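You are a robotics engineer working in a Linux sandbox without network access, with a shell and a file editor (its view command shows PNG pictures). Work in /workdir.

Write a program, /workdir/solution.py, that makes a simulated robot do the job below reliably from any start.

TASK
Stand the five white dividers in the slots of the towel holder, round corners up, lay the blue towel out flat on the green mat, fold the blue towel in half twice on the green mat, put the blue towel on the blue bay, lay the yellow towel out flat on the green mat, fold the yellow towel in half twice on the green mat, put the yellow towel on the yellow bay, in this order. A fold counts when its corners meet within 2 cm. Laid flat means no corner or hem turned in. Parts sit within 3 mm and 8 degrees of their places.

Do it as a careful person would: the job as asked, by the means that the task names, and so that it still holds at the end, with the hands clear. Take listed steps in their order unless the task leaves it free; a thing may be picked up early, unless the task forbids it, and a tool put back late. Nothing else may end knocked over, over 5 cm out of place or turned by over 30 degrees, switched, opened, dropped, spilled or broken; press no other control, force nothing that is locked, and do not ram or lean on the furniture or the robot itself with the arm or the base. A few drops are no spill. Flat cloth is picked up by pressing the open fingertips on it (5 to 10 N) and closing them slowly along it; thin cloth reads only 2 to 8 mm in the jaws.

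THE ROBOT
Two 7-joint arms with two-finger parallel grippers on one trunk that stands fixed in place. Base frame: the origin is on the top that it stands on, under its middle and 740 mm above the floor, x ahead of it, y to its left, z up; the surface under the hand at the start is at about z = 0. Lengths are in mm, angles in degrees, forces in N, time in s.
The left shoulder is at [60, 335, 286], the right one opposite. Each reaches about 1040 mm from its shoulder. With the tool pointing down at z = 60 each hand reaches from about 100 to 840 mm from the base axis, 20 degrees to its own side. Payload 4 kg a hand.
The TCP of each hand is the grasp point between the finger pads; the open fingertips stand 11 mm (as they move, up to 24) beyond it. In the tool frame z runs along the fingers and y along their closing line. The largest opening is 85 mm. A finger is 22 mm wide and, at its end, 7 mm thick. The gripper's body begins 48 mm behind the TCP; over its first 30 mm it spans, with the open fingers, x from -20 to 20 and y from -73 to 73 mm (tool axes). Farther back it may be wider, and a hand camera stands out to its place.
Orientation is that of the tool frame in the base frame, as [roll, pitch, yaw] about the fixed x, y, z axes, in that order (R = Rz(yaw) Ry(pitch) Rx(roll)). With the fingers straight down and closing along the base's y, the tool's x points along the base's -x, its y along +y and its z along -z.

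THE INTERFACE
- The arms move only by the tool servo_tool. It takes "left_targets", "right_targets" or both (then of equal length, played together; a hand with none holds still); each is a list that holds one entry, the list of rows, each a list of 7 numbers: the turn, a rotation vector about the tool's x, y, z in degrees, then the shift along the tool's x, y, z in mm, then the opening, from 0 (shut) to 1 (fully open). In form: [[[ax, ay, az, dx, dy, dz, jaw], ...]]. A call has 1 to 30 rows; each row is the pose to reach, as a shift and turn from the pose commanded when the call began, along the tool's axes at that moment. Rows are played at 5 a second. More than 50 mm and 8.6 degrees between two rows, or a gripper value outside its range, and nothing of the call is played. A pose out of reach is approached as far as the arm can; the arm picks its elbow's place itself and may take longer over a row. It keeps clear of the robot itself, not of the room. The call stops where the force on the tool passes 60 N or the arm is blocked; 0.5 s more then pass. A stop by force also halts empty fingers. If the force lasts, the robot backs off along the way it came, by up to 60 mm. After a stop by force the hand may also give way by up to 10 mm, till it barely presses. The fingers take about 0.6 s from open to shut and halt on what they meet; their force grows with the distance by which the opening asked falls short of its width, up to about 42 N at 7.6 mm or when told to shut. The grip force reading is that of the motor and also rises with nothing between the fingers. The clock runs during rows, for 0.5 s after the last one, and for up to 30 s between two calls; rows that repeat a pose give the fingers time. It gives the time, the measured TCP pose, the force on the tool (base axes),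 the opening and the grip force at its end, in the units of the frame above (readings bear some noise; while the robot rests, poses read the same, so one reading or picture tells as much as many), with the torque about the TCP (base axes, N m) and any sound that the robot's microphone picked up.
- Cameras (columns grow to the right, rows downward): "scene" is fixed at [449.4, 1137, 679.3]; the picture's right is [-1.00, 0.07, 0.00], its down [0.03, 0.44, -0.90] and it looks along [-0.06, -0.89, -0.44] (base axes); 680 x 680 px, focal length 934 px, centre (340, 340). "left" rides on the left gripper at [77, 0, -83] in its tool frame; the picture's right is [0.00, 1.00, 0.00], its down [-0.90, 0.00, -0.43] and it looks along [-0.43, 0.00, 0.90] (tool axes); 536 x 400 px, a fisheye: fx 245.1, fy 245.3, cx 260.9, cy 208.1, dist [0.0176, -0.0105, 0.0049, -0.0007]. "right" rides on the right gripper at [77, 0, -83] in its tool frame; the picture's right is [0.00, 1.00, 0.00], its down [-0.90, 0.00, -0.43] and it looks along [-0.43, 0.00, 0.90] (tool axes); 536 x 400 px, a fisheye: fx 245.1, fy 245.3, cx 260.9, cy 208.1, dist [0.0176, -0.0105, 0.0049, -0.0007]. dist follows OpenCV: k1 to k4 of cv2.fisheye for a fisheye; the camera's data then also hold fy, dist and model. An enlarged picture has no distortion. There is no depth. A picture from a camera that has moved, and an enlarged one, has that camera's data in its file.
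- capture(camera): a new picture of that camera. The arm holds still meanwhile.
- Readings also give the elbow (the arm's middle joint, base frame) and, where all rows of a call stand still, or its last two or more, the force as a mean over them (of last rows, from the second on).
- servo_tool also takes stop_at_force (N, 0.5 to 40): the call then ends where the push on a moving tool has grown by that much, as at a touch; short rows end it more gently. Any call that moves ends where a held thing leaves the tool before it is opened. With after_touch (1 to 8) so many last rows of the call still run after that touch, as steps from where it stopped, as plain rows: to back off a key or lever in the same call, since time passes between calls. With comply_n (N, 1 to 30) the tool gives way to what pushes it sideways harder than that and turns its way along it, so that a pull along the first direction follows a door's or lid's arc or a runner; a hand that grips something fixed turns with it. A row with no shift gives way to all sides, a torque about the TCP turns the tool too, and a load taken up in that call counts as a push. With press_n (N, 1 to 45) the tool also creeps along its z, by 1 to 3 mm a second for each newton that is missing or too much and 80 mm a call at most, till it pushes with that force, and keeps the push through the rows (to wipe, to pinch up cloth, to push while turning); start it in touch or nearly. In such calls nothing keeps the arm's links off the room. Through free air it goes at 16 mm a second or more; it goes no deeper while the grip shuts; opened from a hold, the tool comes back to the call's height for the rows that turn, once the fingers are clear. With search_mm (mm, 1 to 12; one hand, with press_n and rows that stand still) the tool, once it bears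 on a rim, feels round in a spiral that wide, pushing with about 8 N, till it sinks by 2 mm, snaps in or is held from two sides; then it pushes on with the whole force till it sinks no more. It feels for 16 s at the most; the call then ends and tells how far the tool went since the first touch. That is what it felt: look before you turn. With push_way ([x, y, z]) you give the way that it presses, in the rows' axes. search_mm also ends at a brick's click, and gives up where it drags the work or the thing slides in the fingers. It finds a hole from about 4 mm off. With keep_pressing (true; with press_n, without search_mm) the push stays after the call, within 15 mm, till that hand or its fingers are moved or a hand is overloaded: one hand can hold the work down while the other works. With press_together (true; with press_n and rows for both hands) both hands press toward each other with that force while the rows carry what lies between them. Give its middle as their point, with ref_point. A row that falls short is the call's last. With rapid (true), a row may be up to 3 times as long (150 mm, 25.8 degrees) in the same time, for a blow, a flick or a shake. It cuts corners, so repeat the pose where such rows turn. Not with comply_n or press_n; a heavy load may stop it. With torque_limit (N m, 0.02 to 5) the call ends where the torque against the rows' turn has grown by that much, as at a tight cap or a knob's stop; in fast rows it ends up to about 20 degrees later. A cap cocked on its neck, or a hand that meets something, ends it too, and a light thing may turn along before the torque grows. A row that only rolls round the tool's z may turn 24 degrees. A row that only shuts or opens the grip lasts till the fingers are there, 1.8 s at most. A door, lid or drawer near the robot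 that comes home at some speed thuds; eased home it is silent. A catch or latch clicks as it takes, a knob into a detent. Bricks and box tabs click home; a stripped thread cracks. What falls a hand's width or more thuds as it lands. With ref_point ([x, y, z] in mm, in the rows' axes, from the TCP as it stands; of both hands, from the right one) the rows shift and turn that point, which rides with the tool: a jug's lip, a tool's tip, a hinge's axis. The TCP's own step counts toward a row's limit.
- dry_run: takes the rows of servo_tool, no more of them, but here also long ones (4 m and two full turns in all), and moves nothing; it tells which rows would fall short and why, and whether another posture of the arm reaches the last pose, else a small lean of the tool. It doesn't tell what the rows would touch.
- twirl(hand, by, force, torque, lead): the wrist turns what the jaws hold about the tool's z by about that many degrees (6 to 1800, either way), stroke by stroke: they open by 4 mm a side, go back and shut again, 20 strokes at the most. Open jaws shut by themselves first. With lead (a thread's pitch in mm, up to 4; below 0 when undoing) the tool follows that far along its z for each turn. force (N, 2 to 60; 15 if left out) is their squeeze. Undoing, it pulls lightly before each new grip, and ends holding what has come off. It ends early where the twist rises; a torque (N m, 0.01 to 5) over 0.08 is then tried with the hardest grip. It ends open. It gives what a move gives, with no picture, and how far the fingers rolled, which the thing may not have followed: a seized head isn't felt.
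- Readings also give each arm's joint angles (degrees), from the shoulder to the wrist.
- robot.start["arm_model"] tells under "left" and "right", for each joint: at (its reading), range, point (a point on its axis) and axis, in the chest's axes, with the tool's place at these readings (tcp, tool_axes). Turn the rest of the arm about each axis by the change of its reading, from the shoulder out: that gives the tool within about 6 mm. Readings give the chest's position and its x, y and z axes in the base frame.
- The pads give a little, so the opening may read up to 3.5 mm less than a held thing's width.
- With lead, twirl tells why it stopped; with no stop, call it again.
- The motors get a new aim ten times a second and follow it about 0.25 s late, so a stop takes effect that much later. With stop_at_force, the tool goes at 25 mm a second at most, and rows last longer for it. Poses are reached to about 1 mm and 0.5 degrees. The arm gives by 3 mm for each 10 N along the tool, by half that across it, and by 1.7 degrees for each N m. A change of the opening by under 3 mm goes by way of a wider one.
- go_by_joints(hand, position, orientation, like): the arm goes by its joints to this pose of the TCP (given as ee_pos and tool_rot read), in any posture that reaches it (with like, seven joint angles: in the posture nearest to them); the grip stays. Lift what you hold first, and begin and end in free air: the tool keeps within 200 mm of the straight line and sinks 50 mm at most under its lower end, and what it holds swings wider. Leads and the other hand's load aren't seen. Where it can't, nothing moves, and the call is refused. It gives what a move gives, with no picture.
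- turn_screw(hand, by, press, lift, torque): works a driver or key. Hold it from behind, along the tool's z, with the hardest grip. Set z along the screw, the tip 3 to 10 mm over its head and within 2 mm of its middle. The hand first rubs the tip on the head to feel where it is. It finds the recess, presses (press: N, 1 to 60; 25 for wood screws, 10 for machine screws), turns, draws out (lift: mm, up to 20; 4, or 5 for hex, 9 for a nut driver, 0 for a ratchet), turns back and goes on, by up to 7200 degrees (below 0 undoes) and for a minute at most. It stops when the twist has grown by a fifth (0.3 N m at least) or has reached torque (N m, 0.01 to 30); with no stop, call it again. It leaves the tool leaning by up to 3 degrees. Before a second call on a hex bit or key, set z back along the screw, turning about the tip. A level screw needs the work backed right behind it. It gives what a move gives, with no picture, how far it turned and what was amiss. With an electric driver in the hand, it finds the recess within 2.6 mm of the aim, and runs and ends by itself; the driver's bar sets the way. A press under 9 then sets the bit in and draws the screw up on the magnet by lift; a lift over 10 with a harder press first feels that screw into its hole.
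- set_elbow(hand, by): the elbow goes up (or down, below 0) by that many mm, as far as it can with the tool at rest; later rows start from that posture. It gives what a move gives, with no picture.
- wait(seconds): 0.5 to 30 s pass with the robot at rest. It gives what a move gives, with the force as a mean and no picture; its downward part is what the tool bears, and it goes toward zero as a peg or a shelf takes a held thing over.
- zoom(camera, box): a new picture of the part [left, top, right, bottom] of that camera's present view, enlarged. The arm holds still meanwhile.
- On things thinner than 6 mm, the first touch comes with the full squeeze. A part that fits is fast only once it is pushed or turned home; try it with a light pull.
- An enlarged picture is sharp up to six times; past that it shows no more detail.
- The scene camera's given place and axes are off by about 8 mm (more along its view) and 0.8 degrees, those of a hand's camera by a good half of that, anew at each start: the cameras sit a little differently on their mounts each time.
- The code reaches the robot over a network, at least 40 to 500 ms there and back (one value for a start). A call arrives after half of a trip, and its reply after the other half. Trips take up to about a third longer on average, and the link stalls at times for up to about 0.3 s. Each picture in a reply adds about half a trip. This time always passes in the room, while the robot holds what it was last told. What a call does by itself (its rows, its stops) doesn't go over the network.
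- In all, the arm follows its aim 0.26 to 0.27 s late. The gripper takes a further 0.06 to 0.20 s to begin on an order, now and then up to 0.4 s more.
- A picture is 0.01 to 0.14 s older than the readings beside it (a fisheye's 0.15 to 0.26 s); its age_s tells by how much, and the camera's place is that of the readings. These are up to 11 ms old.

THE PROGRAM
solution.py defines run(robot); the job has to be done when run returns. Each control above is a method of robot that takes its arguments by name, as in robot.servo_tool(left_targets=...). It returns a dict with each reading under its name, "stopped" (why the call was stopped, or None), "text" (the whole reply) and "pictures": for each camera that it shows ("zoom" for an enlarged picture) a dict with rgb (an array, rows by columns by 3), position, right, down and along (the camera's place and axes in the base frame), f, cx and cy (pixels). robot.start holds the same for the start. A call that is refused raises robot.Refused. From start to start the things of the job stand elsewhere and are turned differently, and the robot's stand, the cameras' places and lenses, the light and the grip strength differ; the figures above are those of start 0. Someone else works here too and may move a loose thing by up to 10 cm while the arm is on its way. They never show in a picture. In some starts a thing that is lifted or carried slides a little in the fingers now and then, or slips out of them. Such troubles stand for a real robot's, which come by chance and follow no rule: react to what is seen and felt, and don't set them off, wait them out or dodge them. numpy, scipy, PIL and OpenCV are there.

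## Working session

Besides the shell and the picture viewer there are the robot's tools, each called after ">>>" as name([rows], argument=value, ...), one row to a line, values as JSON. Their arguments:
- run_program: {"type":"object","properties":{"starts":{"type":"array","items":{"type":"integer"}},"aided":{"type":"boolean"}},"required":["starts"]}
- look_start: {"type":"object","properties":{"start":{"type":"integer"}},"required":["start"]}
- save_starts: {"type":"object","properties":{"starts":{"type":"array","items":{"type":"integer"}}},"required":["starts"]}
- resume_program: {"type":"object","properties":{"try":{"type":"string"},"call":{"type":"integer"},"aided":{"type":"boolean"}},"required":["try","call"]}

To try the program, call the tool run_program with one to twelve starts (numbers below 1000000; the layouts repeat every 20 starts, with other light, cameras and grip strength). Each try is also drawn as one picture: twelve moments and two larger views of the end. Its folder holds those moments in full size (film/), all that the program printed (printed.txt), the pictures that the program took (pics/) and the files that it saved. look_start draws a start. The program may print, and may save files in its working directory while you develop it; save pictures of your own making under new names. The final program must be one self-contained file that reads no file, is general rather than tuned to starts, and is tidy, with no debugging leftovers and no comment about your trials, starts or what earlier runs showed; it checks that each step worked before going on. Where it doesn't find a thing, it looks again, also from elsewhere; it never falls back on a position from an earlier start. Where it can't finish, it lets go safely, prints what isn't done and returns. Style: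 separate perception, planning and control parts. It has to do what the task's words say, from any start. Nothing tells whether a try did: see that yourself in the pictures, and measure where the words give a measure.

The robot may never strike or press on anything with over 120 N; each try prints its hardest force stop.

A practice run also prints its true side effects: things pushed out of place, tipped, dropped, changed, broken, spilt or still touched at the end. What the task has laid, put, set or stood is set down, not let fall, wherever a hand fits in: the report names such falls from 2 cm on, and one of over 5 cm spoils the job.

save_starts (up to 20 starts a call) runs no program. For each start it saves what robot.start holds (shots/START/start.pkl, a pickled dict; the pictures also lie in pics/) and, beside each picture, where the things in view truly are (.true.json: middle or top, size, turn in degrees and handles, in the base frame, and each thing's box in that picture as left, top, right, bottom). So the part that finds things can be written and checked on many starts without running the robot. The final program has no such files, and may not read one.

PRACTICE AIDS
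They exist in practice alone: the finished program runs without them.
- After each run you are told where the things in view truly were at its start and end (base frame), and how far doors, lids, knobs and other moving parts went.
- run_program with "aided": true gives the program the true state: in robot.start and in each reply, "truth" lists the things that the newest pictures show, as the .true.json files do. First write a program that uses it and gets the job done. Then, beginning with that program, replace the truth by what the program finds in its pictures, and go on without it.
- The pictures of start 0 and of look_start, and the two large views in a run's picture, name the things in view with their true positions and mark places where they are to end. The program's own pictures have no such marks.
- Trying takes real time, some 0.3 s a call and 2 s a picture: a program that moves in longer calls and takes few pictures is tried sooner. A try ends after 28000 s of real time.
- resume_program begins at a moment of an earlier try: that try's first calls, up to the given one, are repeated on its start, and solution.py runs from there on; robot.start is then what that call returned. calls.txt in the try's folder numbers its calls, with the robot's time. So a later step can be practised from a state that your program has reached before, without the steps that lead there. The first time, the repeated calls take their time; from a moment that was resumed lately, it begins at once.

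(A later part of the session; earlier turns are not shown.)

```bash
cd /workdir && wc -l src/* && cat src/a_head.py src/b_perception.py
```

```text
  141 src/a_head.py
  412 src/b_perception.py
  225 src/c_planning.py
  132 src/d_control.py
  582 src/e_job.py
 1492 total
"""Stand five dividers in the towel holder, then spread, fold and put away two towels.

Parts: geometry, perception (pictures to places), planning (places to hand paths), control (paths
to the robot) and the job that ties them together. Lengths are in mm, angles in degrees, forces in N.
"""
from contextlib import suppress
from dataclasses import dataclass
from itertools import permutations

import cv2
import numpy as np
from scipy import ndimage
from scipy.optimize import least_squares
from scipy.signal import find_peaks
from scipy.spatial.transform import Rotation
from scipy.stats import siegelslopes

# The robot.
HANDS = ("left", "right")
SIDE = {"left": 1, "right": -1}
SHOULDER = {hand: np.array([60.0, 335.0 * side, 286.0]) for hand, side in SIDE.items()}
TOOL_DOWN = np.diag([-1.0, 1.0, -1.0])
WRIST_TO_TCP = 310.0
WRIST_NEAREST = 250.0
WRIST_RANGE = 166.0
OPEN = 85.0
FINGER_THICKNESS = 7.0
TRAVEL_Z = 190.0

# The sizes of the things.
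DIVIDER_LENGTH, DIVIDER_HEIGHT, DIVIDER_THICKNESS, DIVIDER_RADIUS = 160.0, 75.0, 6.0, 16.0
STAND_FLOOR, STAND_PITCH = 6.0, 42.0
HOLDER_FLOOR, HOLDER_RAIL = 12.0, 26.0
TOWEL_SIDE, LAYER = 278.0, 6.0

# The holder in its own frame: x runs from its open front to its back, y from yellow to blue.
BAYS = {"blue": (0.0, 98.0), "yellow": (0.0, -98.0)}
BAY_PAINT = np.array([164.0, 150.0])
BOARD_MIDDLE, BOARD_SIZE = np.array([10.0, 0.0]), np.array([208.0, 412.0])
SLOTS = ((7.0, -196.0, 0.0), (103.0, -98.0, 90.0), (7.0, 0.0, 0.0),
         (103.0, 98.0, 90.0), (7.0, 196.0, 0.0))


class Setback(Exception):
    """A step did not work out; the caller may try again."""


# ---------------------------------------------------------------------------------------------
# Geometry
# ---------------------------------------------------------------------------------------------

def length(vector):
    return np.linalg.norm(vector, axis=-1)


def unit(vector):
    return vector / (length(vector)[..., None] + 1e-9)


def way(angle):
    return np.array([np.cos(np.radians(angle)), np.sin(np.radians(angle))])


def heading(vector):
    return np.degrees(np.arctan2(vector[1], vector[0]))


def nearest_angle(angle, to, period=360.0):
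    return to + (angle - to + period / 2) % period - period / 2


def box_distance(points, size):
    """Signed distance of points from the rim of a box about the origin, negative inside."""
    return (np.abs(points) - np.asarray(size) / 2).max(axis=-1)


@dataclass
class Frame:
    """A place on the table and the heading of its x axis."""
    origin: np.ndarray
    angle: float = 0.0

    @property
    def axes(self):
        return np.array([way(self.angle), way(self.angle + 90)])

    def world(self, points):
        return self.origin + np.asarray(points, float) @ self.axes

    def local(self, points):
        return (np.asarray(points, float) - self.origin) @ self.axes.T

    def child(self, x, y, angle=0.0):
        return Frame(self.world([x, y]), self.angle + angle)


def off_board(places, holder):
    """How far places lie outside the holder's board."""
    return box_distance(holder.local(places) - BOARD_MIDDLE, BOARD_SIZE)


# A hand's pose is an array that can be interpolated: the TCP, the yaw about the vertical (not
# wrapped, as the wrist has end stops), the lean of the fingers as a level vector, the opening.
XY, XYZ, Z, YAW, LEAN, JAW = slice(0, 2), slice(0, 3), 2, 3, slice(4, 6), 6


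def pose(xy, z, yaw, jaw, lean=(0.0, 0.0)):
    return np.array([*xy, z, yaw, *lean, jaw], float)


def altered(q, shift=(0.0, 0.0), rise=0.0, jaw=None):
    return pose(q[XY] + shift, q[Z] + rise, q[YAW], q[JAW] if jaw is None else jaw, q[LEAN])


def swing(lean):
    return Rotation.from_rotvec([lean[1], -lean[0], 0.0], degrees=True).as_matrix()


def tool_axes(q):
    return swing(q[LEAN]) @ Rotation.from_euler("z", q[YAW], degrees=True).as_matrix() @ TOOL_DOWN


def pose_from_axes(tcp, axes, yaw_near, jaw):
    fingers = axes[:, 2]
    lean = np.degrees(np.arctan2(length(fingers[:2]), -fingers[2])) * way(heading(fingers))
    yaw = heading((swing(lean).T @ axes @ TOOL_DOWN)[:, 0])
    return pose(tcp[:2], tcp[2], nearest_angle(yaw, yaw_near), jaw, lean)


def pose_with(tool_point, xy, z, yaw, jaw, lean=(0.0, 0.0)):
    """The pose that brings a point given in the tool's frame to a place."""
    q = pose(xy, z, yaw, jaw, lean)
    q[XYZ] -= tool_axes(q) @ tool_point
    return q


def tip_reach(jaw):
    """How far the fingertips stand beyond the TCP; they swing on links of 57 mm."""
    return np.sqrt(57.0 ** 2 - (jaw / 2 - 6.0) ** 2) - 32.8


# ---------------------------------------------------------------------------------------------
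# Perception
# ---------------------------------------------------------------------------------------------

@dataclass
class Mount:
    """A hand camera's place and axes (right, down, along as columns) in its tool's frame."""
    place: np.ndarray
    axes: np.ndarray

    def corrected(self, error):
        turn = Rotation.from_rotvec(error[3:6], degrees=True).as_matrix()
        return Mount(self.place + error[:3], self.axes @ turn)


@dataclass
class Plan:
    """A picture redrawn to scale on a level plane; rows run along the frame's y."""
    rgb: np.ndarray
    seen: np.ndarray
    frame: Frame
    xs: np.ndarray
    ys: np.ndarray

    def world(self, pixels):
        step = self.xs[1] - self.xs[0]
        return self.frame.world(np.asarray(pixels) * step + [self.xs[0], self.ys[0]])

    def places(self):
        return self.frame.world(np.dstack(np.meshgrid(self.xs, self.ys)))


class View:
    """An undistorted picture of a hand camera, placed by the pose of its tool."""

    def __init__(self, picture, hand_pose, mount):
        self.rgb = without_cast(picture["rgb"].astype(np.float32))
        self.focal = picture["f"]
        self.centre = np.array([picture["cx"], picture["cy"]])
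        self.pose = hand_pose
        self.eye, self.axes = self.camera(mount)
        self.seen = self._beside_gripper()

    def camera(self, mount):
        tool = tool_axes(self.pose)
        return self.pose[XYZ] + tool @ mount.place, tool @ mount.axes

    def pixels(self, points):
        local = (points - self.eye) @ self.axes
        return self.centre + self.focal * local[..., :2] / np.maximum(local[..., 2:], 1.0)

    def on_level(self, pixels, z, mount=None):
        eye, axes = self.camera(mount) if mount else (self.eye, self.axes)
        rays = np.c_[(pixels - self.centre) / self.focal, np.ones(len(pixels))] @ axes.T
        return eye[:2] + rays[:, :2] * ((z - eye[2]) / rays[:, 2:])

    def plan(self, frame, half, z, step=1.0):
        xs, ys = (np.arange(-reach, reach + step / 2, step) for reach in half)
        places = frame.world(np.dstack(np.meshgrid(xs, ys)))
        where = self.pixels(np.dstack([places, np.full(places.shape[:2], z)])).astype(np.float32)
        seen = cv2.remap(self.seen, where, None, cv2.INTER_NEAREST) > 0
        return Plan(cv2.remap(self.rgb, where, None, cv2.INTER_LINEAR), seen, frame, xs, ys)

    def _beside_gripper(self):
        pad, tip = self.pose[JAW] / 2, tip_reach(self.pose[JAW])
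        finger = [(14, pad - 3, tip + 4), (14, pad + 12, tip + 4),
                  (16, pad - 3, tip - 42), (16, pad + 20, tip - 42)]
        links = [(21, pad - 2, tip - 40), (21, pad + 24, tip - 40), (23, 74, -90), (23, 0, -90)]
        palm = [(22, 0, -58), (22, 40, -58), (42, 0, -110), (42, 42, -110)]
        seen = np.zeros(self.rgb.shape[:2], np.uint8)
        seen[2:-2, 2:-2] = 1
        for part in (finger, links, palm):
            for side in (1, -1):
                points = np.array([(x * s, y * side, z) for x, y, z in part for s in (1, -1)])
                pixels = self.pixels(self.pose[XYZ] + points @ tool_axes(self.pose).T)
                cv2.fillConvexPoly(seen, cv2.convexHull(np.round(pixels).astype(np.int32)), 0)
        return seen


def chroma(rgb):
    """Red and blue against green, as logarithms, which shade leaves as they are."""
    logs = np.log(rgb + 2.0)
    return logs[..., 0] - logs[..., 1], logs[..., 2] - logs[..., 1]


def without_cast(rgb):
    """The picture with its colours scaled so that the table is grey."""
    small = cv2.resize(rgb, (96, 96), interpolation=cv2.INTER_AREA)
    red, blue = chroma(small)
    grey = (np.hypot(red - 0.06, blue + 0.06) < 0.17) & (small[..., 1] > 70)
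    if grey.mean() < 0.03:
        return rgb
    return rgb * np.exp([-np.median(red[grey]), 0, -np.median(blue[grey])]).astype(np.float32)


def has_colour(rgb, colour):
    red, blue = chroma(rgb)
    tests = {"green": (red < -0.2) & (blue < 0.0),
             "blue": (blue > 0.13) & (red < -0.12),
             "yellow": (blue < -0.55) & (red > -0.2) & (red < 0.02 - 0.35 * blue),
             "wood": (red > 0.07) & (blue < -0.12) & (blue > -0.5),
             "grey": np.hypot(red, blue) < 0.13}
    return tests[colour] & (rgb.max(axis=-1) > 20)


def colour_mask(picture, colour):
    return has_colour(cv2.GaussianBlur(picture.rgb, (0, 0), 1.0), colour) & (picture.seen > 0)


def outlines(mask, least_area):
    """The outer contours of a mask's patches in pixels, the largest first."""
    found = cv2.findContours(mask.astype(np.uint8), cv2.RETR_EXTERNAL, cv2.CHAIN_APPROX_NONE)[0]
    found = sorted(found, key=cv2.contourArea, reverse=True)
    return [c[:, 0].astype(np.float32) for c in found if cv2.contourArea(c) >= least_area]


def morphed(mask, operation, size):
    disc = cv2.getStructuringElement(cv2.MORPH_ELLIPSE, (size, size))
    return cv2.morphologyEx(mask.astype(np.uint8), operation, disc) > 0


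def bounding_box(points, angle_near=0.0):
    """The frame and the size of the smallest rectangle round the points."""
    middle, _, angle = cv2.minAreaRect(points.astype(np.float32))
    frame = Frame(np.array(middle), nearest_angle(angle, angle_near, 90.0))
    return frame, np.ptp(frame.local(points), axis=0)


def colour_border(view, inside, outside):
    """Where one colour meets another in a view, to a fraction of a pixel."""
    found = [np.zeros((0, 2))]
    steps = np.linspace(-4.0, 4.0, 17)
    for contour in outlines(colour_mask(view, inside), 500):
        along = unit(np.roll(contour, -4, axis=0) - np.roll(contour, 4, axis=0))
        outward = np.c_[-along[:, 1], along[:, 0]]
        where = (contour[:, None] + outward[:, None] * steps[:, None]).astype(np.float32)
        profile = cv2.remap(view.rgb, where, None, cv2.INTER_LINEAR)
        first, last = profile[:, :2].mean(axis=1), profile[:, -2:].mean(axis=1)
        change = first - last
        share = np.einsum("nkc,nc->nk", profile - last[:, None], change)
        share /= length(change)[:, None] ** 2 + 1e-6
        offset = (share[:, 1:] + share[:, :-1]).mean(axis=1) * 4.0 - 4.0
        clean = has_colour(first, inside) & has_colour(last, outside)
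        clean &= cv2.remap(view.seen, where, None, cv2.INTER_NEAREST).all(axis=1)
        found.append((contour + outward * offset[:, None])[clean][::3])
    return np.vstack(found)


def overview(view, z):
    return view.plan(Frame(view.eye[:2]), (460, 460), z, step=2.0)


def find_mat(views):
    """The mat's rough frame and size from the green in these views."""
    points = []
    for view in views:
        plan = overview(view, 0.0)
        points += [plan.world(c) for c in outlines(colour_mask(plan, "green"), 2500)[:1]]
    return bounding_box(np.vstack(points)) if points else None


def calibrate(views, mount, mat, size):
    """Fit a camera's mount together with the mat's frame and size to the mat's edges."""
    borders = [colour_border(view, "green", "grey") for view in views]
    if sum(len(border) > 60 for border in borders) < 3:
        raise Setback("too little of the mat's edge is in view")

    def misfit(x):
        frame, trial = Frame(x[6:8], x[8]), mount.corrected(x)
        edge = [box_distance(frame.local(view.on_level(border, 0.0, trial)), x[9:])
                for view, border in zip(views, borders)]
        return np.concatenate(edge + [x[:3] / 20, x[3:6] / 3])

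    x = np.r_[np.zeros(6), mat.origin, mat.angle, size]
    for scale in (8.0, 2.0, 0.5):
        fit = least_squares(misfit, x, loss="cauchy", f_scale=scale)
        x = fit.x
    if np.median(np.abs(fit.fun)) > 0.8:
        raise Setback("the views of the mat do not agree")
    return mount.corrected(x), Frame(x[6:8], x[8]), x[9:]


def find_holder(view):
    """The holder's frame, from a blue and a yellow patch that lie side by side in wood."""
    plan = overview(view, HOLDER_FLOOR)
    middles = {colour: [bounding_box(plan.world(c))[0].origin
                        for c in outlines(colour_mask(plan, colour), 2000)] for colour in BAYS}
    for blue in middles["blue"]:
        for yellow in middles["yellow"]:
            if abs(length(blue - yellow) - 2 * BAYS["blue"][1]) < 40:
                holder = fit_holder(view, Frame((blue + yellow) / 2, heading(blue - yellow) - 90))
                if holder:
                    return holder
    return None


def fit_holder(view, guess):
    """The holder's frame fitted to the edges of its painted bays, or None if they do not fit."""
    edges = {colour: view.on_level(colour_border(view, colour, "wood"), HOLDER_FLOOR)
             for colour in BAYS}
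    if sum(map(len, edges.values())) < 80:
        return None

    def in_bays(x):
        return np.vstack([Frame(x[:2], x[2]).local(edges[c]) - BAYS[c] for c in BAYS])

    x = np.r_[guess.origin, guess.angle]
    for scale in (10.0, 2.0, 0.5):
        fit = least_squares(lambda x: box_distance(in_bays(x), BAY_PAINT), x,
                            loss="cauchy", f_scale=scale)
        x = fit.x
    fitting = np.abs(fit.fun) < 1.5
    on_sides = (np.abs(in_bays(x)) - BAY_PAINT / 2).argmax(axis=1)[fitting]
    if fitting.mean() < 0.6 or np.bincount(on_sides, minlength=2).min() < 20:
        return None
    return Frame(x[:2], x[2])


def find_stand(view):
    """The frame of the black divider stand, with x along its slots and away from the robot."""
    plan = overview(view, 2 * STAND_FLOOR)
    smooth = cv2.GaussianBlur(plan.rgb, (0, 0), 1.0)
    bright = smooth.max(axis=2)
    table = np.percentile(bright[colour_mask(plan, "grey")], 70)
    dark = (bright < 0.55 * table) & (np.hypot(*chroma(smooth)) < 0.25) & plan.seen
    dark = morphed(morphed(dark, cv2.MORPH_OPEN, 3), cv2.MORPH_CLOSE, 21)
    for contour in outlines(dark, 4000):
        frame, size = bounding_box(plan.world(contour))
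        if size.min() > 120 and size.max() < 235:
            within = box_distance(frame.local(plan.places()), size) < -15
            slope_y, slope_x = np.gradient(bright)
            across = np.degrees(np.angle(((slope_x + 1j * slope_y)[within] ** 2).sum())) / 2
            return Frame(frame.origin, nearest_angle(across + 90, 0.0, 180.0))
    return None


def white_band(profile, ys, table):
    """The two sides of the white band nearest the middle of a colour profile, or None."""
    white = ndimage.gaussian_filter1d(profile[:, 2], 1.0)
    slope = np.gradient(white)
    bands = []
    for rise in find_peaks(slope, 0.02 * table)[0]:
        for fall in find_peaks(-slope, 0.02 * table)[0]:
            if not 4.0 < ys[fall] - ys[rise] < 20.0 or rise < 8 or fall > len(ys) - 9:
                continue
            inside = white[rise + 4:fall - 3].min()
            contrast = inside - max(white[rise - 8:rise - 3].mean(), white[fall + 4:fall + 9].mean())
            tint = np.hypot(*chroma(profile[rise + 4:fall - 3].mean(axis=0)))
            if inside > 0.62 * table and contrast > 0.1 * table and tint < 0.2:
                bands.append((ys[rise], ys[fall]))
    return min(bands, key=lambda band: abs(sum(band)), default=None)


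def find_top_edge(view, guess, z):
    """The frame of an upright divider near a guess, seen edge-on from above its +x end."""
    step = 0.25
    plan = view.plan(guess, (115, 27), z, step)
    white, table = plan.rgb[..., 2], np.median(view.rgb[..., 1])
    bands = {x: white_band(plan.rgb[:, np.abs(plan.xs - x) < 5].mean(axis=1), plan.ys, table)
             for x in range(-15, 60, 10)}
    stations = [x for x, band in bands.items() if band]
    if len(stations) < 6:
        return None
    middles = [np.mean(bands[x]) for x in stations]
    line = tuple(siegelslopes(middles, stations))
    if np.median(np.abs(np.polyval(line, stations) - middles)) > 0.6:
        return None
    rows = (np.polyval(line, plan.xs) - plan.ys[0]) / step
    along = ndimage.map_coordinates(ndimage.uniform_filter(white, (11, 1)),
                                    [rows, np.arange(len(rows))], order=1, mode="nearest")
    fall = -ndimage.gaussian_filter1d(along, 2.0, order=1)
    beyond = (plan.xs > 55) & plan.seen[len(plan.ys) // 2]
    darker = plan.xs[beyond & (along < 0.66 * np.median(along[np.abs(plan.xs - 35) < 20]))]
    if len(darker):
        beyond &= np.abs(plan.xs - darker[0]) < 5
    edge = guess.child(0.0, line[1], np.degrees(np.arctan(line[0])))
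    end = edge.world([plan.xs[(fall * beyond).argmax()], 0.0])
    end = view.on_level(view.pixels(np.array([[*end, z]])), z - DIVIDER_RADIUS)[0]
    return edge.child(edge.local(end)[0] - DIVIDER_LENGTH / 2, 0.0)


def leans_on_neighbour(view, place):
    """Whether a white face covers the black gap between a place in the stand and the next one."""
    plan = view.plan(place.child(30.0, STAND_PITCH / 2), (35, 8), DIVIDER_HEIGHT / 2)
    return np.mean(plan.rgb.min(axis=2) > 0.62 * np.median(view.rgb[..., 1])) > 0.7


def find_lying(view):
    """A divider that lies flat: its frame, with y toward its round corners, and its height."""
    plan = view.plan(Frame(view.eye[:2]), (0.7 * view.eye[2],) * 2, HOLDER_FLOOR)
    smooth = cv2.GaussianBlur(plan.rgb, (0, 0), 1.0)
    white = smooth.min(axis=2) * (np.hypot(*chroma(smooth)) < 0.22) * plan.seen
    fits = []
    for level in np.median(white[colour_mask(plan, "grey")]) * np.arange(0.8, 1.5, 0.04):
        for contour in outlines(morphed(white > level, cv2.MORPH_OPEN, 15), 9000):
            points = plan.world(contour)
            frame, size = bounding_box(points, heading(np.linalg.eigh(np.cov(points.T))[1][:, 1]))
            full = cv2.contourArea(contour) > 0.93 * size.prod()
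            if full and abs(size[0] - DIVIDER_LENGTH) < 13 and abs(size[1] - DIVIDER_HEIGHT) < 9:
                fits.append((frame, size, frame.local(points)))
    if not fits:
        return None
    frame, size, points = fits[len(fits) // 2]
    corners = [sum((points @ (x, y)).max() for x in (1, -1)) for y in (1, -1)]
    z = view.eye[2] - (view.eye[2] - HOLDER_FLOOR) * DIVIDER_LENGTH / (size[0] + 1)
    return frame.child(0.0, 0.0, 180.0 * (corners[0] > corners[1])), z


@dataclass
class Corner(Frame):
    """A tip of a towel's outline, facing inward; the less its doubt, the more like a true corner."""
    doubt: float = 0.0


class Cloth:
    """A towel's outline on the table: points 1 mm apart, counter-clockwise."""

    def __init__(self, plan, contour):
        points = plan.world(contour)
        hidden = morphed(~plan.seen, cv2.MORPH_DILATE, 9)
        hidden[[0, -1]] = hidden[:, [0, -1]] = True
        hidden = hidden[contour[:, 1].astype(int), contour[:, 0].astype(int)]
        self.area = cv2.contourArea(points.astype(np.float32), oriented=True)
        if self.area < 0:
            points, hidden, self.area = points[::-1], hidden[::-1], -self.area
        points = ndimage.gaussian_filter1d(points, 1.2, axis=0, mode="wrap")
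        run = np.r_[0.0, np.cumsum(length(np.diff(points, axis=0)))]
        even = np.arange(0.0, run[-1])
        self.points = np.c_[np.interp(even, run, points[:, 0]), np.interp(even, run, points[:, 1])]
        self.hidden = np.interp(even, run, hidden) > 0
        moments = cv2.moments(self.points.astype(np.float32))
        self.middle = np.array([moments["m10"], moments["m01"]]) / moments["m00"]

    def corners(self):
        """The outline's sharp outward points, the most corner-like first."""
        ahead = unit(np.roll(self.points, -12, axis=0) - self.points)
        behind = unit(self.points - np.roll(self.points, 12, axis=0))
        turn = np.degrees(np.angle((ahead @ [1, 1j]) / (behind @ [1, 1j] + 1e-9)))
        peaks = (turn == ndimage.maximum_filter1d(turn, 31, mode="wrap")) & (turn > 35)
        peaks &= ~ndimage.maximum_filter1d(self.hidden, 61, mode="wrap")
        return sorted(map(self._corner, np.flatnonzero(peaks)), key=lambda c: c.doubt)

    def _corner(self, index):
        tip = self.points[index]
        sides, bends, gaps = [], [], []
        for sense in (1, -1):
            side = self.points.take(index + sense * np.arange(4, 42), axis=0, mode="wrap")
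            direction = np.linalg.svd(side - side.mean(axis=0))[2][0]
            direction *= np.sign(direction @ (side[-1] - side[0]))
            normal = np.array([-direction[1], direction[0]])
            sides.append(heading(direction))
            bends.append(np.std(side @ normal))
            gaps.append(abs((tip - side.mean(axis=0)) @ normal))
        angle = (sides[1] - sides[0]) % 360
        doubt = abs(angle - 85) / 15 + max(bends) + max(gaps) / 3
        return Corner(tip, sides[0] + angle / 2, doubt)

    def rim(self, near, onward=0):
        """The outline's point so many mm on from a place, and the way into the cloth there."""
        index = length(self.points - near).argmin() + int(onward)
        before, here, after = self.points.take(index + np.array([-16, 0, 16]), axis=0, mode="wrap")
        return Frame(here, heading(after - before) + 90)

    def quad(self, angle):
        """The outline's four outermost points: near right, far right, far left, near left."""
        frame, _ = bounding_box(self.points, angle)
        local = frame.local(self.points)
        return self.points[[(local @ d).argmax() for d in ((-1, -1), (1, -1), (1, 1), (-1, 1))]]

    def skew(self, angle):
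        """By how much the diagonal to the far right is longer than the one to the far left."""
        quad = self.quad(angle)
        return length(quad[1] - quad[3]) - length(quad[2] - quad[0])

    def is_neat(self, folds, angle):
        """Whether this is the outline of the towel lying flat, or evenly folded so many times."""
        _, size = bounding_box(self.points, angle)
        quad = self.quad(angle)
        wanted = TOWEL_SIDE / np.array([(1, 1), (2, 1), (2, 2)][folds])
        diagonals = length(quad[:2] - quad[2:]) - length(wanted)
        excess, share = size - wanted, self.area / wanted.prod()
        print("neat", folds, excess, diagonals, share * 100, self.skew(angle))
        if folds:
            return excess.min() > -10 and excess.max() < 15 and diagonals.min() > -25 and share > 0.88
        return np.abs(excess).max() < 14 and diagonals.min() > -19 and share > 0.955


def find_cloth(view, colour, z, holder=None):
    """The largest patch of a towel's colour in a view, leaving out the holder if one is given."""
    reach = min(400.0, view.eye[2])
    plan = view.plan(Frame(view.eye[:2]), (reach, reach), z)
    mask = colour_mask(plan, colour)
    if holder:
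        mask &= off_board(plan.places(), holder) > 0
    found = outlines(morphed(mask, cv2.MORPH_OPEN, 3), 2500)
    return Cloth(plan, found[0]) if found else None


def find_overhang(view, colour, holder):
    """Where to take hold of a towel that shows outside its bay, clear of the dividers; or None."""
    plan = overview(view, HOLDER_FLOOR + 2 * LAYER)
    places = holder.local(plan.places())
    cloth = morphed(colour_mask(plan, colour), cv2.MORPH_OPEN, 5)
    outside = cloth & (box_distance(places - BAYS[colour], BAY_PAINT) > 18)
    if not outlines(outside, 60):
        return None
    for x, y, angle in SLOTS:
        cloth &= box_distance(Frame(np.array([x, y]), angle).local(places), (DIVIDER_LENGTH, 0)) > 20
    room = np.minimum(ndimage.distance_transform_edt(cloth), 20) - ndimage.distance_transform_edt(~outside) / 10
    return plan.world(np.unravel_index(room.argmax(), room.shape)[::-1])
```

```bash
cd /workdir && cat src/c_planning.py src/d_control.py
```

```text
# ---------------------------------------------------------------------------------------------
# Planning
# ---------------------------------------------------------------------------------------------

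DIVIDER_HELD = 72.0      # from the TCP down to the lower edge of a freshly gripped divider
DIVIDER_JAW = 26.0       # fits between the dividers in their stand
OFF_MIDDLE = 52.0        # where the left hand holds a divider, to leave room for the right one


@dataclass
class Pinch:
    """How to take up an edge: how deep, how hard to press and how far the fingers lean at most."""
    layers: int
    depth: float
    press: float
    lean: float
    least_opening: float


CORNER_PINCH = Pinch(1, 42.0, 8.0, 5.0, 1.0)
END_PINCH = Pinch(2, 38.0, 8.0, 10.0, 4.5)
STACK_PINCH = Pinch(4, 70.0, 7.0, 20.0, 12.0)
CORNER_LAID = 42.0
BEYOND = {'left': 2.0, 'right': 12.0}
LAY_LEAN, LAY_RISE = 25.0, 12.0
FOLD_SHIFT = 7.0
FOLD_WIDTH = 278.0
END_LAID = 30.0
END_BIAS = 58.0
END_AHEAD = 4.0
STACK_BIAS = -18.0
ARC = 0.38
SKIM, SKIM_FOLD = 1.5, 1
TRAIL = (*[(-180, 310)] * 5, (-120, 245), (78, 72))


def yaw_for(hand, xy, yaw, wanted, period=180.0):
    """Among the yaws that repeat with this period, the nearest to `wanted` that the wrist allows."""
    middle = heading(xy - SHOULDER[hand][:2]) + 180.0 * SIDE[hand]
    options = nearest_angle(yaw, middle, period) + period * np.array([-1, 0, 1])
    best = min(options, key=lambda y: (max(abs(y - middle), WRIST_RANGE), abs(y - wanted)))
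    return np.clip(best, middle - WRIST_RANGE, middle + WRIST_RANGE)


def within_reach(hand, q):
    """Lean the hand about its fingertips where the wrist would come too near its shoulder."""
    tip = np.array([0.0, 0.0, tip_reach(q[JAW])])
    place = q[XYZ] + tool_axes(q) @ tip
    toward = unit(SHOULDER[hand][:2] - q[XY])
    for _ in range(6):
        wrist = q[XYZ] - WRIST_TO_TCP * tool_axes(q)[:, 2]
        lack = WRIST_NEAREST - length(wrist - SHOULDER[hand])
        if lack < 0.5:
            break
        lean = q[LEAN] + toward * np.degrees(lack / WRIST_TO_TCP)
        q = pose_with(tip, place[:2], place[2], q[YAW], q[JAW], lean)
    return q


def rows_through(start, waypoints, step):
    """Rows that lead the hands together through waypoints, each a dict of hand to pose."""
    rows, here = [], dict(start)
    for waypoint in waypoints:
        there = {**here, **waypoint}
        count = 1
        for hand in there:
            change = there[hand] - here[hand]
            turn = np.hypot(change[YAW], length(change[LEAN]))
            turn += 0.4 * min(abs(change[YAW]), length(change[LEAN]))
            count = max(count, length(change[XYZ]) / step, turn / 7.6, abs(change[JAW]) / 12.0)
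        for share in np.linspace(0.0, 1.0, int(np.ceil(count)) + 1)[1:]:
            rows.append({h: here[h] + (there[h] - here[h]) * share for h in there})
        here = there
    return rows


def together(paths):
    """Waypoints from equally long lists of poses, one list for each hand."""
    return [dict(zip(paths, poses)) for poses in zip(*paths.values())]


def rest_pose(hand):
    return pose(SHOULDER[hand][:2] + [400.0, 50.0 * SIDE[hand]], 270.0, 135.0 * SIDE[hand], OPEN)


def overhead_pose(mount, xy, height, yaw, pitch=13.0, jaw=OPEN):
    """The camera straight above a place, pitched so that the open fingers stay out of the way."""
    return pose_with(mount.place, xy, height, yaw, jaw, pitch * way(yaw + 180))


def calibration_poses(hand, mount, mat):
    """Views of the mat that differ in place, height and yaw."""
    side = SIDE[hand]
    views = ((0, 190, 430, 90, 4), (60, -60, 290, 120, 25), (-40, 20, 440, 180, 10),
             (130, 30, 330, 200, 30), (0, 120, 400, 270, 25), (10, -90, 380, 250, 20))
    return [overhead_pose(mount, mat.origin + [x, y * side], z, yaw * side, pitch)
            for x, y, z, yaw, pitch in views]


def divider_pose(frame, bottom, jaw, tilt=0.0, shift=0.0):
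    """The hand on a divider whose +x bottom corner is at this height, that end tilted down."""
    corner = np.array([DIVIDER_LENGTH / 2, 0.0, DIVIDER_HELD])
    return pose_with(corner, frame.world([DIVIDER_LENGTH / 2 + shift, 0.0]), bottom,
                     frame.angle - 180.0, jaw, -tilt * way(frame.angle))


def handover_pose(hand, place, jaw, back=0.0):
    """The left hand holds a divider across its width, slanted; the right one is at its top edge."""
    middle = {"left": (-OFF_MIDDLE, 0.0, tip_reach(DIVIDER_HEIGHT) - DIVIDER_THICKNESS / 2 + 1),
              "right": (0.0, 0.0, DIVIDER_HELD - DIVIDER_HEIGHT / 2)}[hand]
    return pose_with(np.add(middle, (0.0, 0.0, back)), place.origin, 170.0, place.angle + 180.0 * SIDE[hand],
                     jaw, 45.0 * way(place.angle - 90.0 * SIDE[hand]))


@dataclass
class Hold:
    """A hand at a point of a towel's edge, its jaws closing along the way into the cloth."""
    edge: np.ndarray
    inward: float
    yaw: float

    def finger_at(self, finger, depth, z, jaw, lean=0.0):
        """The inner (+1) or outer (-1) fingertip this far inside the edge, leaning inward."""
        side = finger * np.sign(way(self.yaw + 90) @ way(self.inward))
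        tip = np.array([0.0, side * jaw / 2, tip_reach(jaw)])
        return pose_with(tip, self.edge + depth * way(self.inward), z, self.yaw, jaw,
                         lean * way(self.inward))


def pinch_path(hold, pinch):
    """The inner fingertip rests on the cloth while the outer one slides in under the edge."""
    top, path = pinch.layers * LAYER, []
    for jaw in np.r_[np.ones(3), np.linspace(1.0, 0.0, 15), np.zeros(2)] * (pinch.depth + 10.0):
        gap = max(jaw, top - LAYER)
        lean = min(pinch.lean, np.degrees(np.arcsin(0.8 * top / (gap + FINGER_THICKNESS))))
        path.append(altered(hold.finger_at(1, pinch.depth, top + 1, gap, lean), jaw=jaw))
    return path


def laying_path(hold, depth, layers_below):
    """Lay a held edge down leaning, open, and draw the lower finger out from under it."""
    z = layers_below * LAYER + FINGER_THICKNESS * np.sin(np.radians(LAY_LEAN)) + LAY_RISE
    return [hold.finger_at(-1, inside, z + rise, jaw, LAY_LEAN) for inside, rise, jaw in
            ((depth, 3, 0.0), (depth - 3, 0, 30.0), (depth - 6, 0, 30.0), (-10, 3, 30.0))]


def smoothing_path(hold, layers):
    """Stroke outward just over a laid edge, which takes out the curl that the jaws have left."""
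    z = layers * LAYER + SKIM
    return [hold.finger_at(1, inside, z + rise, jaw) for inside, rise, jaw in
            ((15, 30, 30.0), (55, 30, 0.0), (55, 0, 0.0), (50, 0, 0.0), (-12, 0, 0.0), (-12, 25, 0.0))]


def release_path(hold, depth, floor):
    """Open over a folded towel's upright edge and let it sink after the outer finger."""
    return [hold.finger_at(1, depth + inward, floor + z, 50.0)
            for inward, z in ((4, 32), (4, 32), (-30, 38), (-30, 70))]


def abreast(track, x, z, width, yaws):
    """Both hands, shut, side by side across a track."""
    return {hand: pose(track.world([x, SIDE[hand] * width / 2]), z, yaws[hand], 0.0) for hand in HANDS}


def arc(start, end):
    """The way of an edge that is folded over: low enough not to drag the half that stays."""
    span = length(end[XY] - start[XY])
    shares = (1 - np.cos(np.linspace(0.0, np.pi, 25)[1:])) / 2
    heights = np.abs(np.sin(np.pi * shares)) ** 0.8
    return [altered(start + (end - start) * share, rise=ARC * span * height)
            for share, height in zip(shares, heights)]


def has_room(rim, holder):
    """Whether a hand can pinch at a place of a towel's rim without touching the holder."""
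    hand = [(x, y) for x in (-55.0, 10.0, 80.0) for y in (-28.0, 28.0)]
    return off_board(rim.world(hand), holder).min() > 0


def cloth_side(corner, other_end):
    """+1 or -1 by the side the cloth lies on if an edge can run from a corner to a place, else 0."""
    spread = nearest_angle(corner.angle - heading(other_end - corner.origin), 0.0)
    return int(np.sign(spread)) if 10 < abs(spread) < 72 else 0


def free_edge(cloth, ahead, holder):
    """The corners of an edge that lies free from end to end, one for each hand; or None."""
    edges = []
    for left, right in permutations([c for c in cloth.corners() if has_room(c, holder)], 2):
        edge = Frame(left.origin, heading(right.origin - left.origin))
        span, side = length(right.origin - left.origin), cloth_side(left, right.origin)
        askew = abs(nearest_angle(edge.angle + 90 - ahead, 0.0))
        if askew < 75 and -42 < span - TOWEL_SIDE < 15 and side * cloth_side(right, left.origin) < 0:
            bow = max(abs(edge.local(cloth.rim(left.origin, side * run).origin)[1])
                      for run in range(20, int(span), 20))
            doubt = left.doubt + right.doubt + abs(span - TOWEL_SIDE) / 10 + bow / 4
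            if doubt < 11:
                edges.append((doubt + askew / 30 - 1.5 * side, {"left": left, "right": right}))
    return min(edges, key=lambda edge: edge[0])[1] if edges else None


def trailing_corners(cloth, held, holder):
    """The tips of a trailed towel; true corners are those that hung lowest, so they come first."""
    corners = [c for c in cloth.corners() if has_room(c, holder)]
    return sorted(corners, key=lambda c: c.doubt - length(c.origin - held) / 25)


def quad_corner(quad, index):
    """The frame of a quadrangle's corner, facing inward."""
    sides = unit(quad[[index - 1, (index + 1) % 4]] - quad[index])
    return Frame(quad[index], heading(sides.sum(axis=0)))


def rim_beside_tail(kite, held):
    """A place on the rim well off the diagonal that runs from the held corner to the far one."""
    tail = length(kite.points - held).argmax()
    rim = kite.points.take(tail + np.arange(220), axis=0, mode="wrap")
    aside = -Frame(rim[0], heading(held - rim[0])).local(rim)[:, 1]
    return kite.rim(rim[np.argmax(aside >= min(72.0, aside.max() - 22))])


def hold_on(hand, rim, wanted_yaw, period=180.0):
    return Hold(rim.origin, rim.angle, yaw_for(hand, rim.origin, rim.angle - 90, wanted_yaw, period))


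# ---------------------------------------------------------------------------------------------
# Control
# ---------------------------------------------------------------------------------------------

class Arms:
    """The two arms with their grippers and cameras."""

    def __init__(self, robot):
        self.robot = robot
        self.reading = robot.start
        self.jaw = {hand: min(OPEN, self.opening(hand)) for hand in HANDS}
        self.lens = {hand: robot.start["pictures"][hand] for hand in HANDS}
        self.mount = {}
        for hand, lens in self.lens.items():
            q = self.pose(hand)
            camera = np.column_stack([lens["right"], lens["down"], lens["along"]])
            self.mount[hand] = Mount(tool_axes(q).T @ (lens["position"] - q[XYZ]),
                                     tool_axes(q).T @ camera)

    def pose(self, hand):
        tcp = np.array(self.reading[f"{hand}_ee_pos"], float)
        axes = Rotation.from_euler("xyz", self.reading[f"{hand}_tool_rot"], degrees=True)
        wrist = self.reading[f"{hand}_joint angles"][6]
        yaw_near = heading(tcp - SHOULDER[hand]) + SIDE[hand] * (180.0 - wrist)
        return pose_from_axes(tcp, axes.as_matrix(), yaw_near, self.jaw[hand])

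    def opening(self, hand):
        return self.reading[f"{hand}_opening"]

    def holds(self, hand):
        return self.jaw[hand] == 0 and self.opening(hand) > 0.9

    def move(self, waypoints, step=45.0, **options):
        """Go through the waypoints; True if a stop asked for with stop_at_force ended the move."""
        origin = {hand: self.pose(hand) for hand in HANDS if any(hand in w for w in waypoints)}
        rows = rows_through(origin, waypoints, step) if origin else []
        rows = rows_through(origin, [{h: within_reach(h, q) for h, q in row.items()}
                                     for row in rows], 49.0)
        for first in range(0, len(rows), 30):
            batch = rows[first:first + 30]
            targets = {f"{hand}_targets": [[self._row(origin[hand], row[hand]) for row in batch]]
                       for hand in origin}
            try:
                self.reading = self.robot.servo_tool(**targets, **options)
            except self.robot.Refused as refusal:
                raise Setback(str(refusal)) from refusal
            origin = batch[-1]
            self.jaw.update({hand: q[JAW] for hand, q in origin.items()})
            stopped = self.reading["stopped"]
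            if stopped and "stop_at_force" in options and "force" in stopped:
                return True
            if stopped:
                raise Setback(stopped)
        slack = 30.0 if "press_n" in options else 15.0
        for hand, goal in origin.items():
            if length(self.pose(hand)[XYZ] - goal[XYZ]) > slack:
                raise Setback(f"the {hand} hand fell short of its goal")
        return False

    def go(self, hand, *poses, **options):
        return self.move([{hand: q} for q in poses], **options)

    def travel(self, goals, height=TRAVEL_Z, **options):
        """Go to the goals, over whatever stands on the table."""
        paths = {}
        for hand, goal in goals.items():
            here = self.pose(hand)
            twisted = abs(self.reading[f"{hand}_joint angles"][2]) > 30
            if twisted and here[Z] > TRAVEL_Z and not self.holds(hand):
                self._untwist(hand, here)
            paths[hand] = [altered(here, rise=max(0.0, height - here[Z])),
                           altered(goal, rise=max(0.0, height - goal[Z])), goal]
        self.move(together(paths), **options)

    def squeeze(self, hand, jaw=0.0):
        """Order an opening at once, without easing toward it."""
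        self.jaw[hand] = jaw
        self.go(hand, *[self.pose(hand)] * 2)

    def settle(self, hand, goal):
        """Take out what a long move has left of its error."""
        for _ in range(2):
            if np.abs(self.pose(hand)[XYZ] - goal[XYZ]).max() > 0.7:
                self.go(hand, goal, goal)

    def rest(self, *hands):
        away = [h for h in hands if length(self.pose(h)[XYZ] - rest_pose(h)[XYZ]) > 20]
        try:
            self.travel({hand: rest_pose(hand) for hand in away})
        except Setback:
            for hand in away:
                self._untwist(hand, rest_pose(hand))

    def look(self, hand, spread=35.0):
        """A view of what lies straight below the hand's camera, about `spread` degrees each way."""
        self.reading = self.robot.wait(seconds=0.5)
        q, lens, mount = self.pose(hand), self.lens[hand], self.mount[hand]
        below = -(tool_axes(q) @ mount.axes)[2]
        off_axis = np.arctan2(length(below[:2]), below[2])
        middle = [lens["cx"], lens["cy"]] + lens["f"] * off_axis * unit(below[:2])
        size = np.array(lens["rgb"].shape[1::-1])
        half = min(lens["f"] * np.radians(spread), size.min() / 2)
        middle = np.clip(middle, half, size - half)
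        box = [int(round(edge)) for edge in (*(middle - half), *(middle + half))]
        return View(self.robot.zoom(camera=hand, box=box)["pictures"]["zoom"], q, mount)

    def look_from(self, hand, xy, height, yaw=None, spread=35.0):
        yaw = 135.0 * SIDE[hand] if yaw is None else yaw
        jaw, clear = (0.0, TRAVEL_Z) if self.holds(hand) else (OPEN, 130.0)
        self.travel({hand: overhead_pose(self.mount[hand], xy, height, yaw, jaw=jaw)}, height=clear)
        return self.look(hand, spread)

    def _untwist(self, hand, goal):
        """Go to a pose by the joints, ending with the elbow straight over the arm."""
        joints = self.reading[f"{hand}_joint angles"]
        azimuth = heading(goal[XYZ] - SHOULDER[hand])
        wrist = 180.0 - SIDE[hand] * (goal[YAW] - azimuth)
        like = [-SIDE[hand] * azimuth, 20.0, 0.0, np.clip(joints[3], 60.0, 120.0), 0.0, 70.0, wrist]
        orientation = Rotation.from_matrix(tool_axes(goal)).as_euler("xyz", degrees=True)
        with suppress(self.robot.Refused):
            self.reading = self.robot.go_by_joints(
                hand=hand, position=goal[XYZ].tolist(), orientation=orientation.tolist(),
                like=[float(angle) for angle in like])

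    @staticmethod
    def _row(origin, q):
        back = tool_axes(origin).T
        turn = Rotation.from_matrix(back @ tool_axes(q)).as_rotvec(degrees=True)
        shift = back @ (q[XYZ] - origin[XYZ])
        return [float(v) for v in (*turn, *shift, np.clip(q[JAW] / OPEN, 0.0, 1.0))]
```

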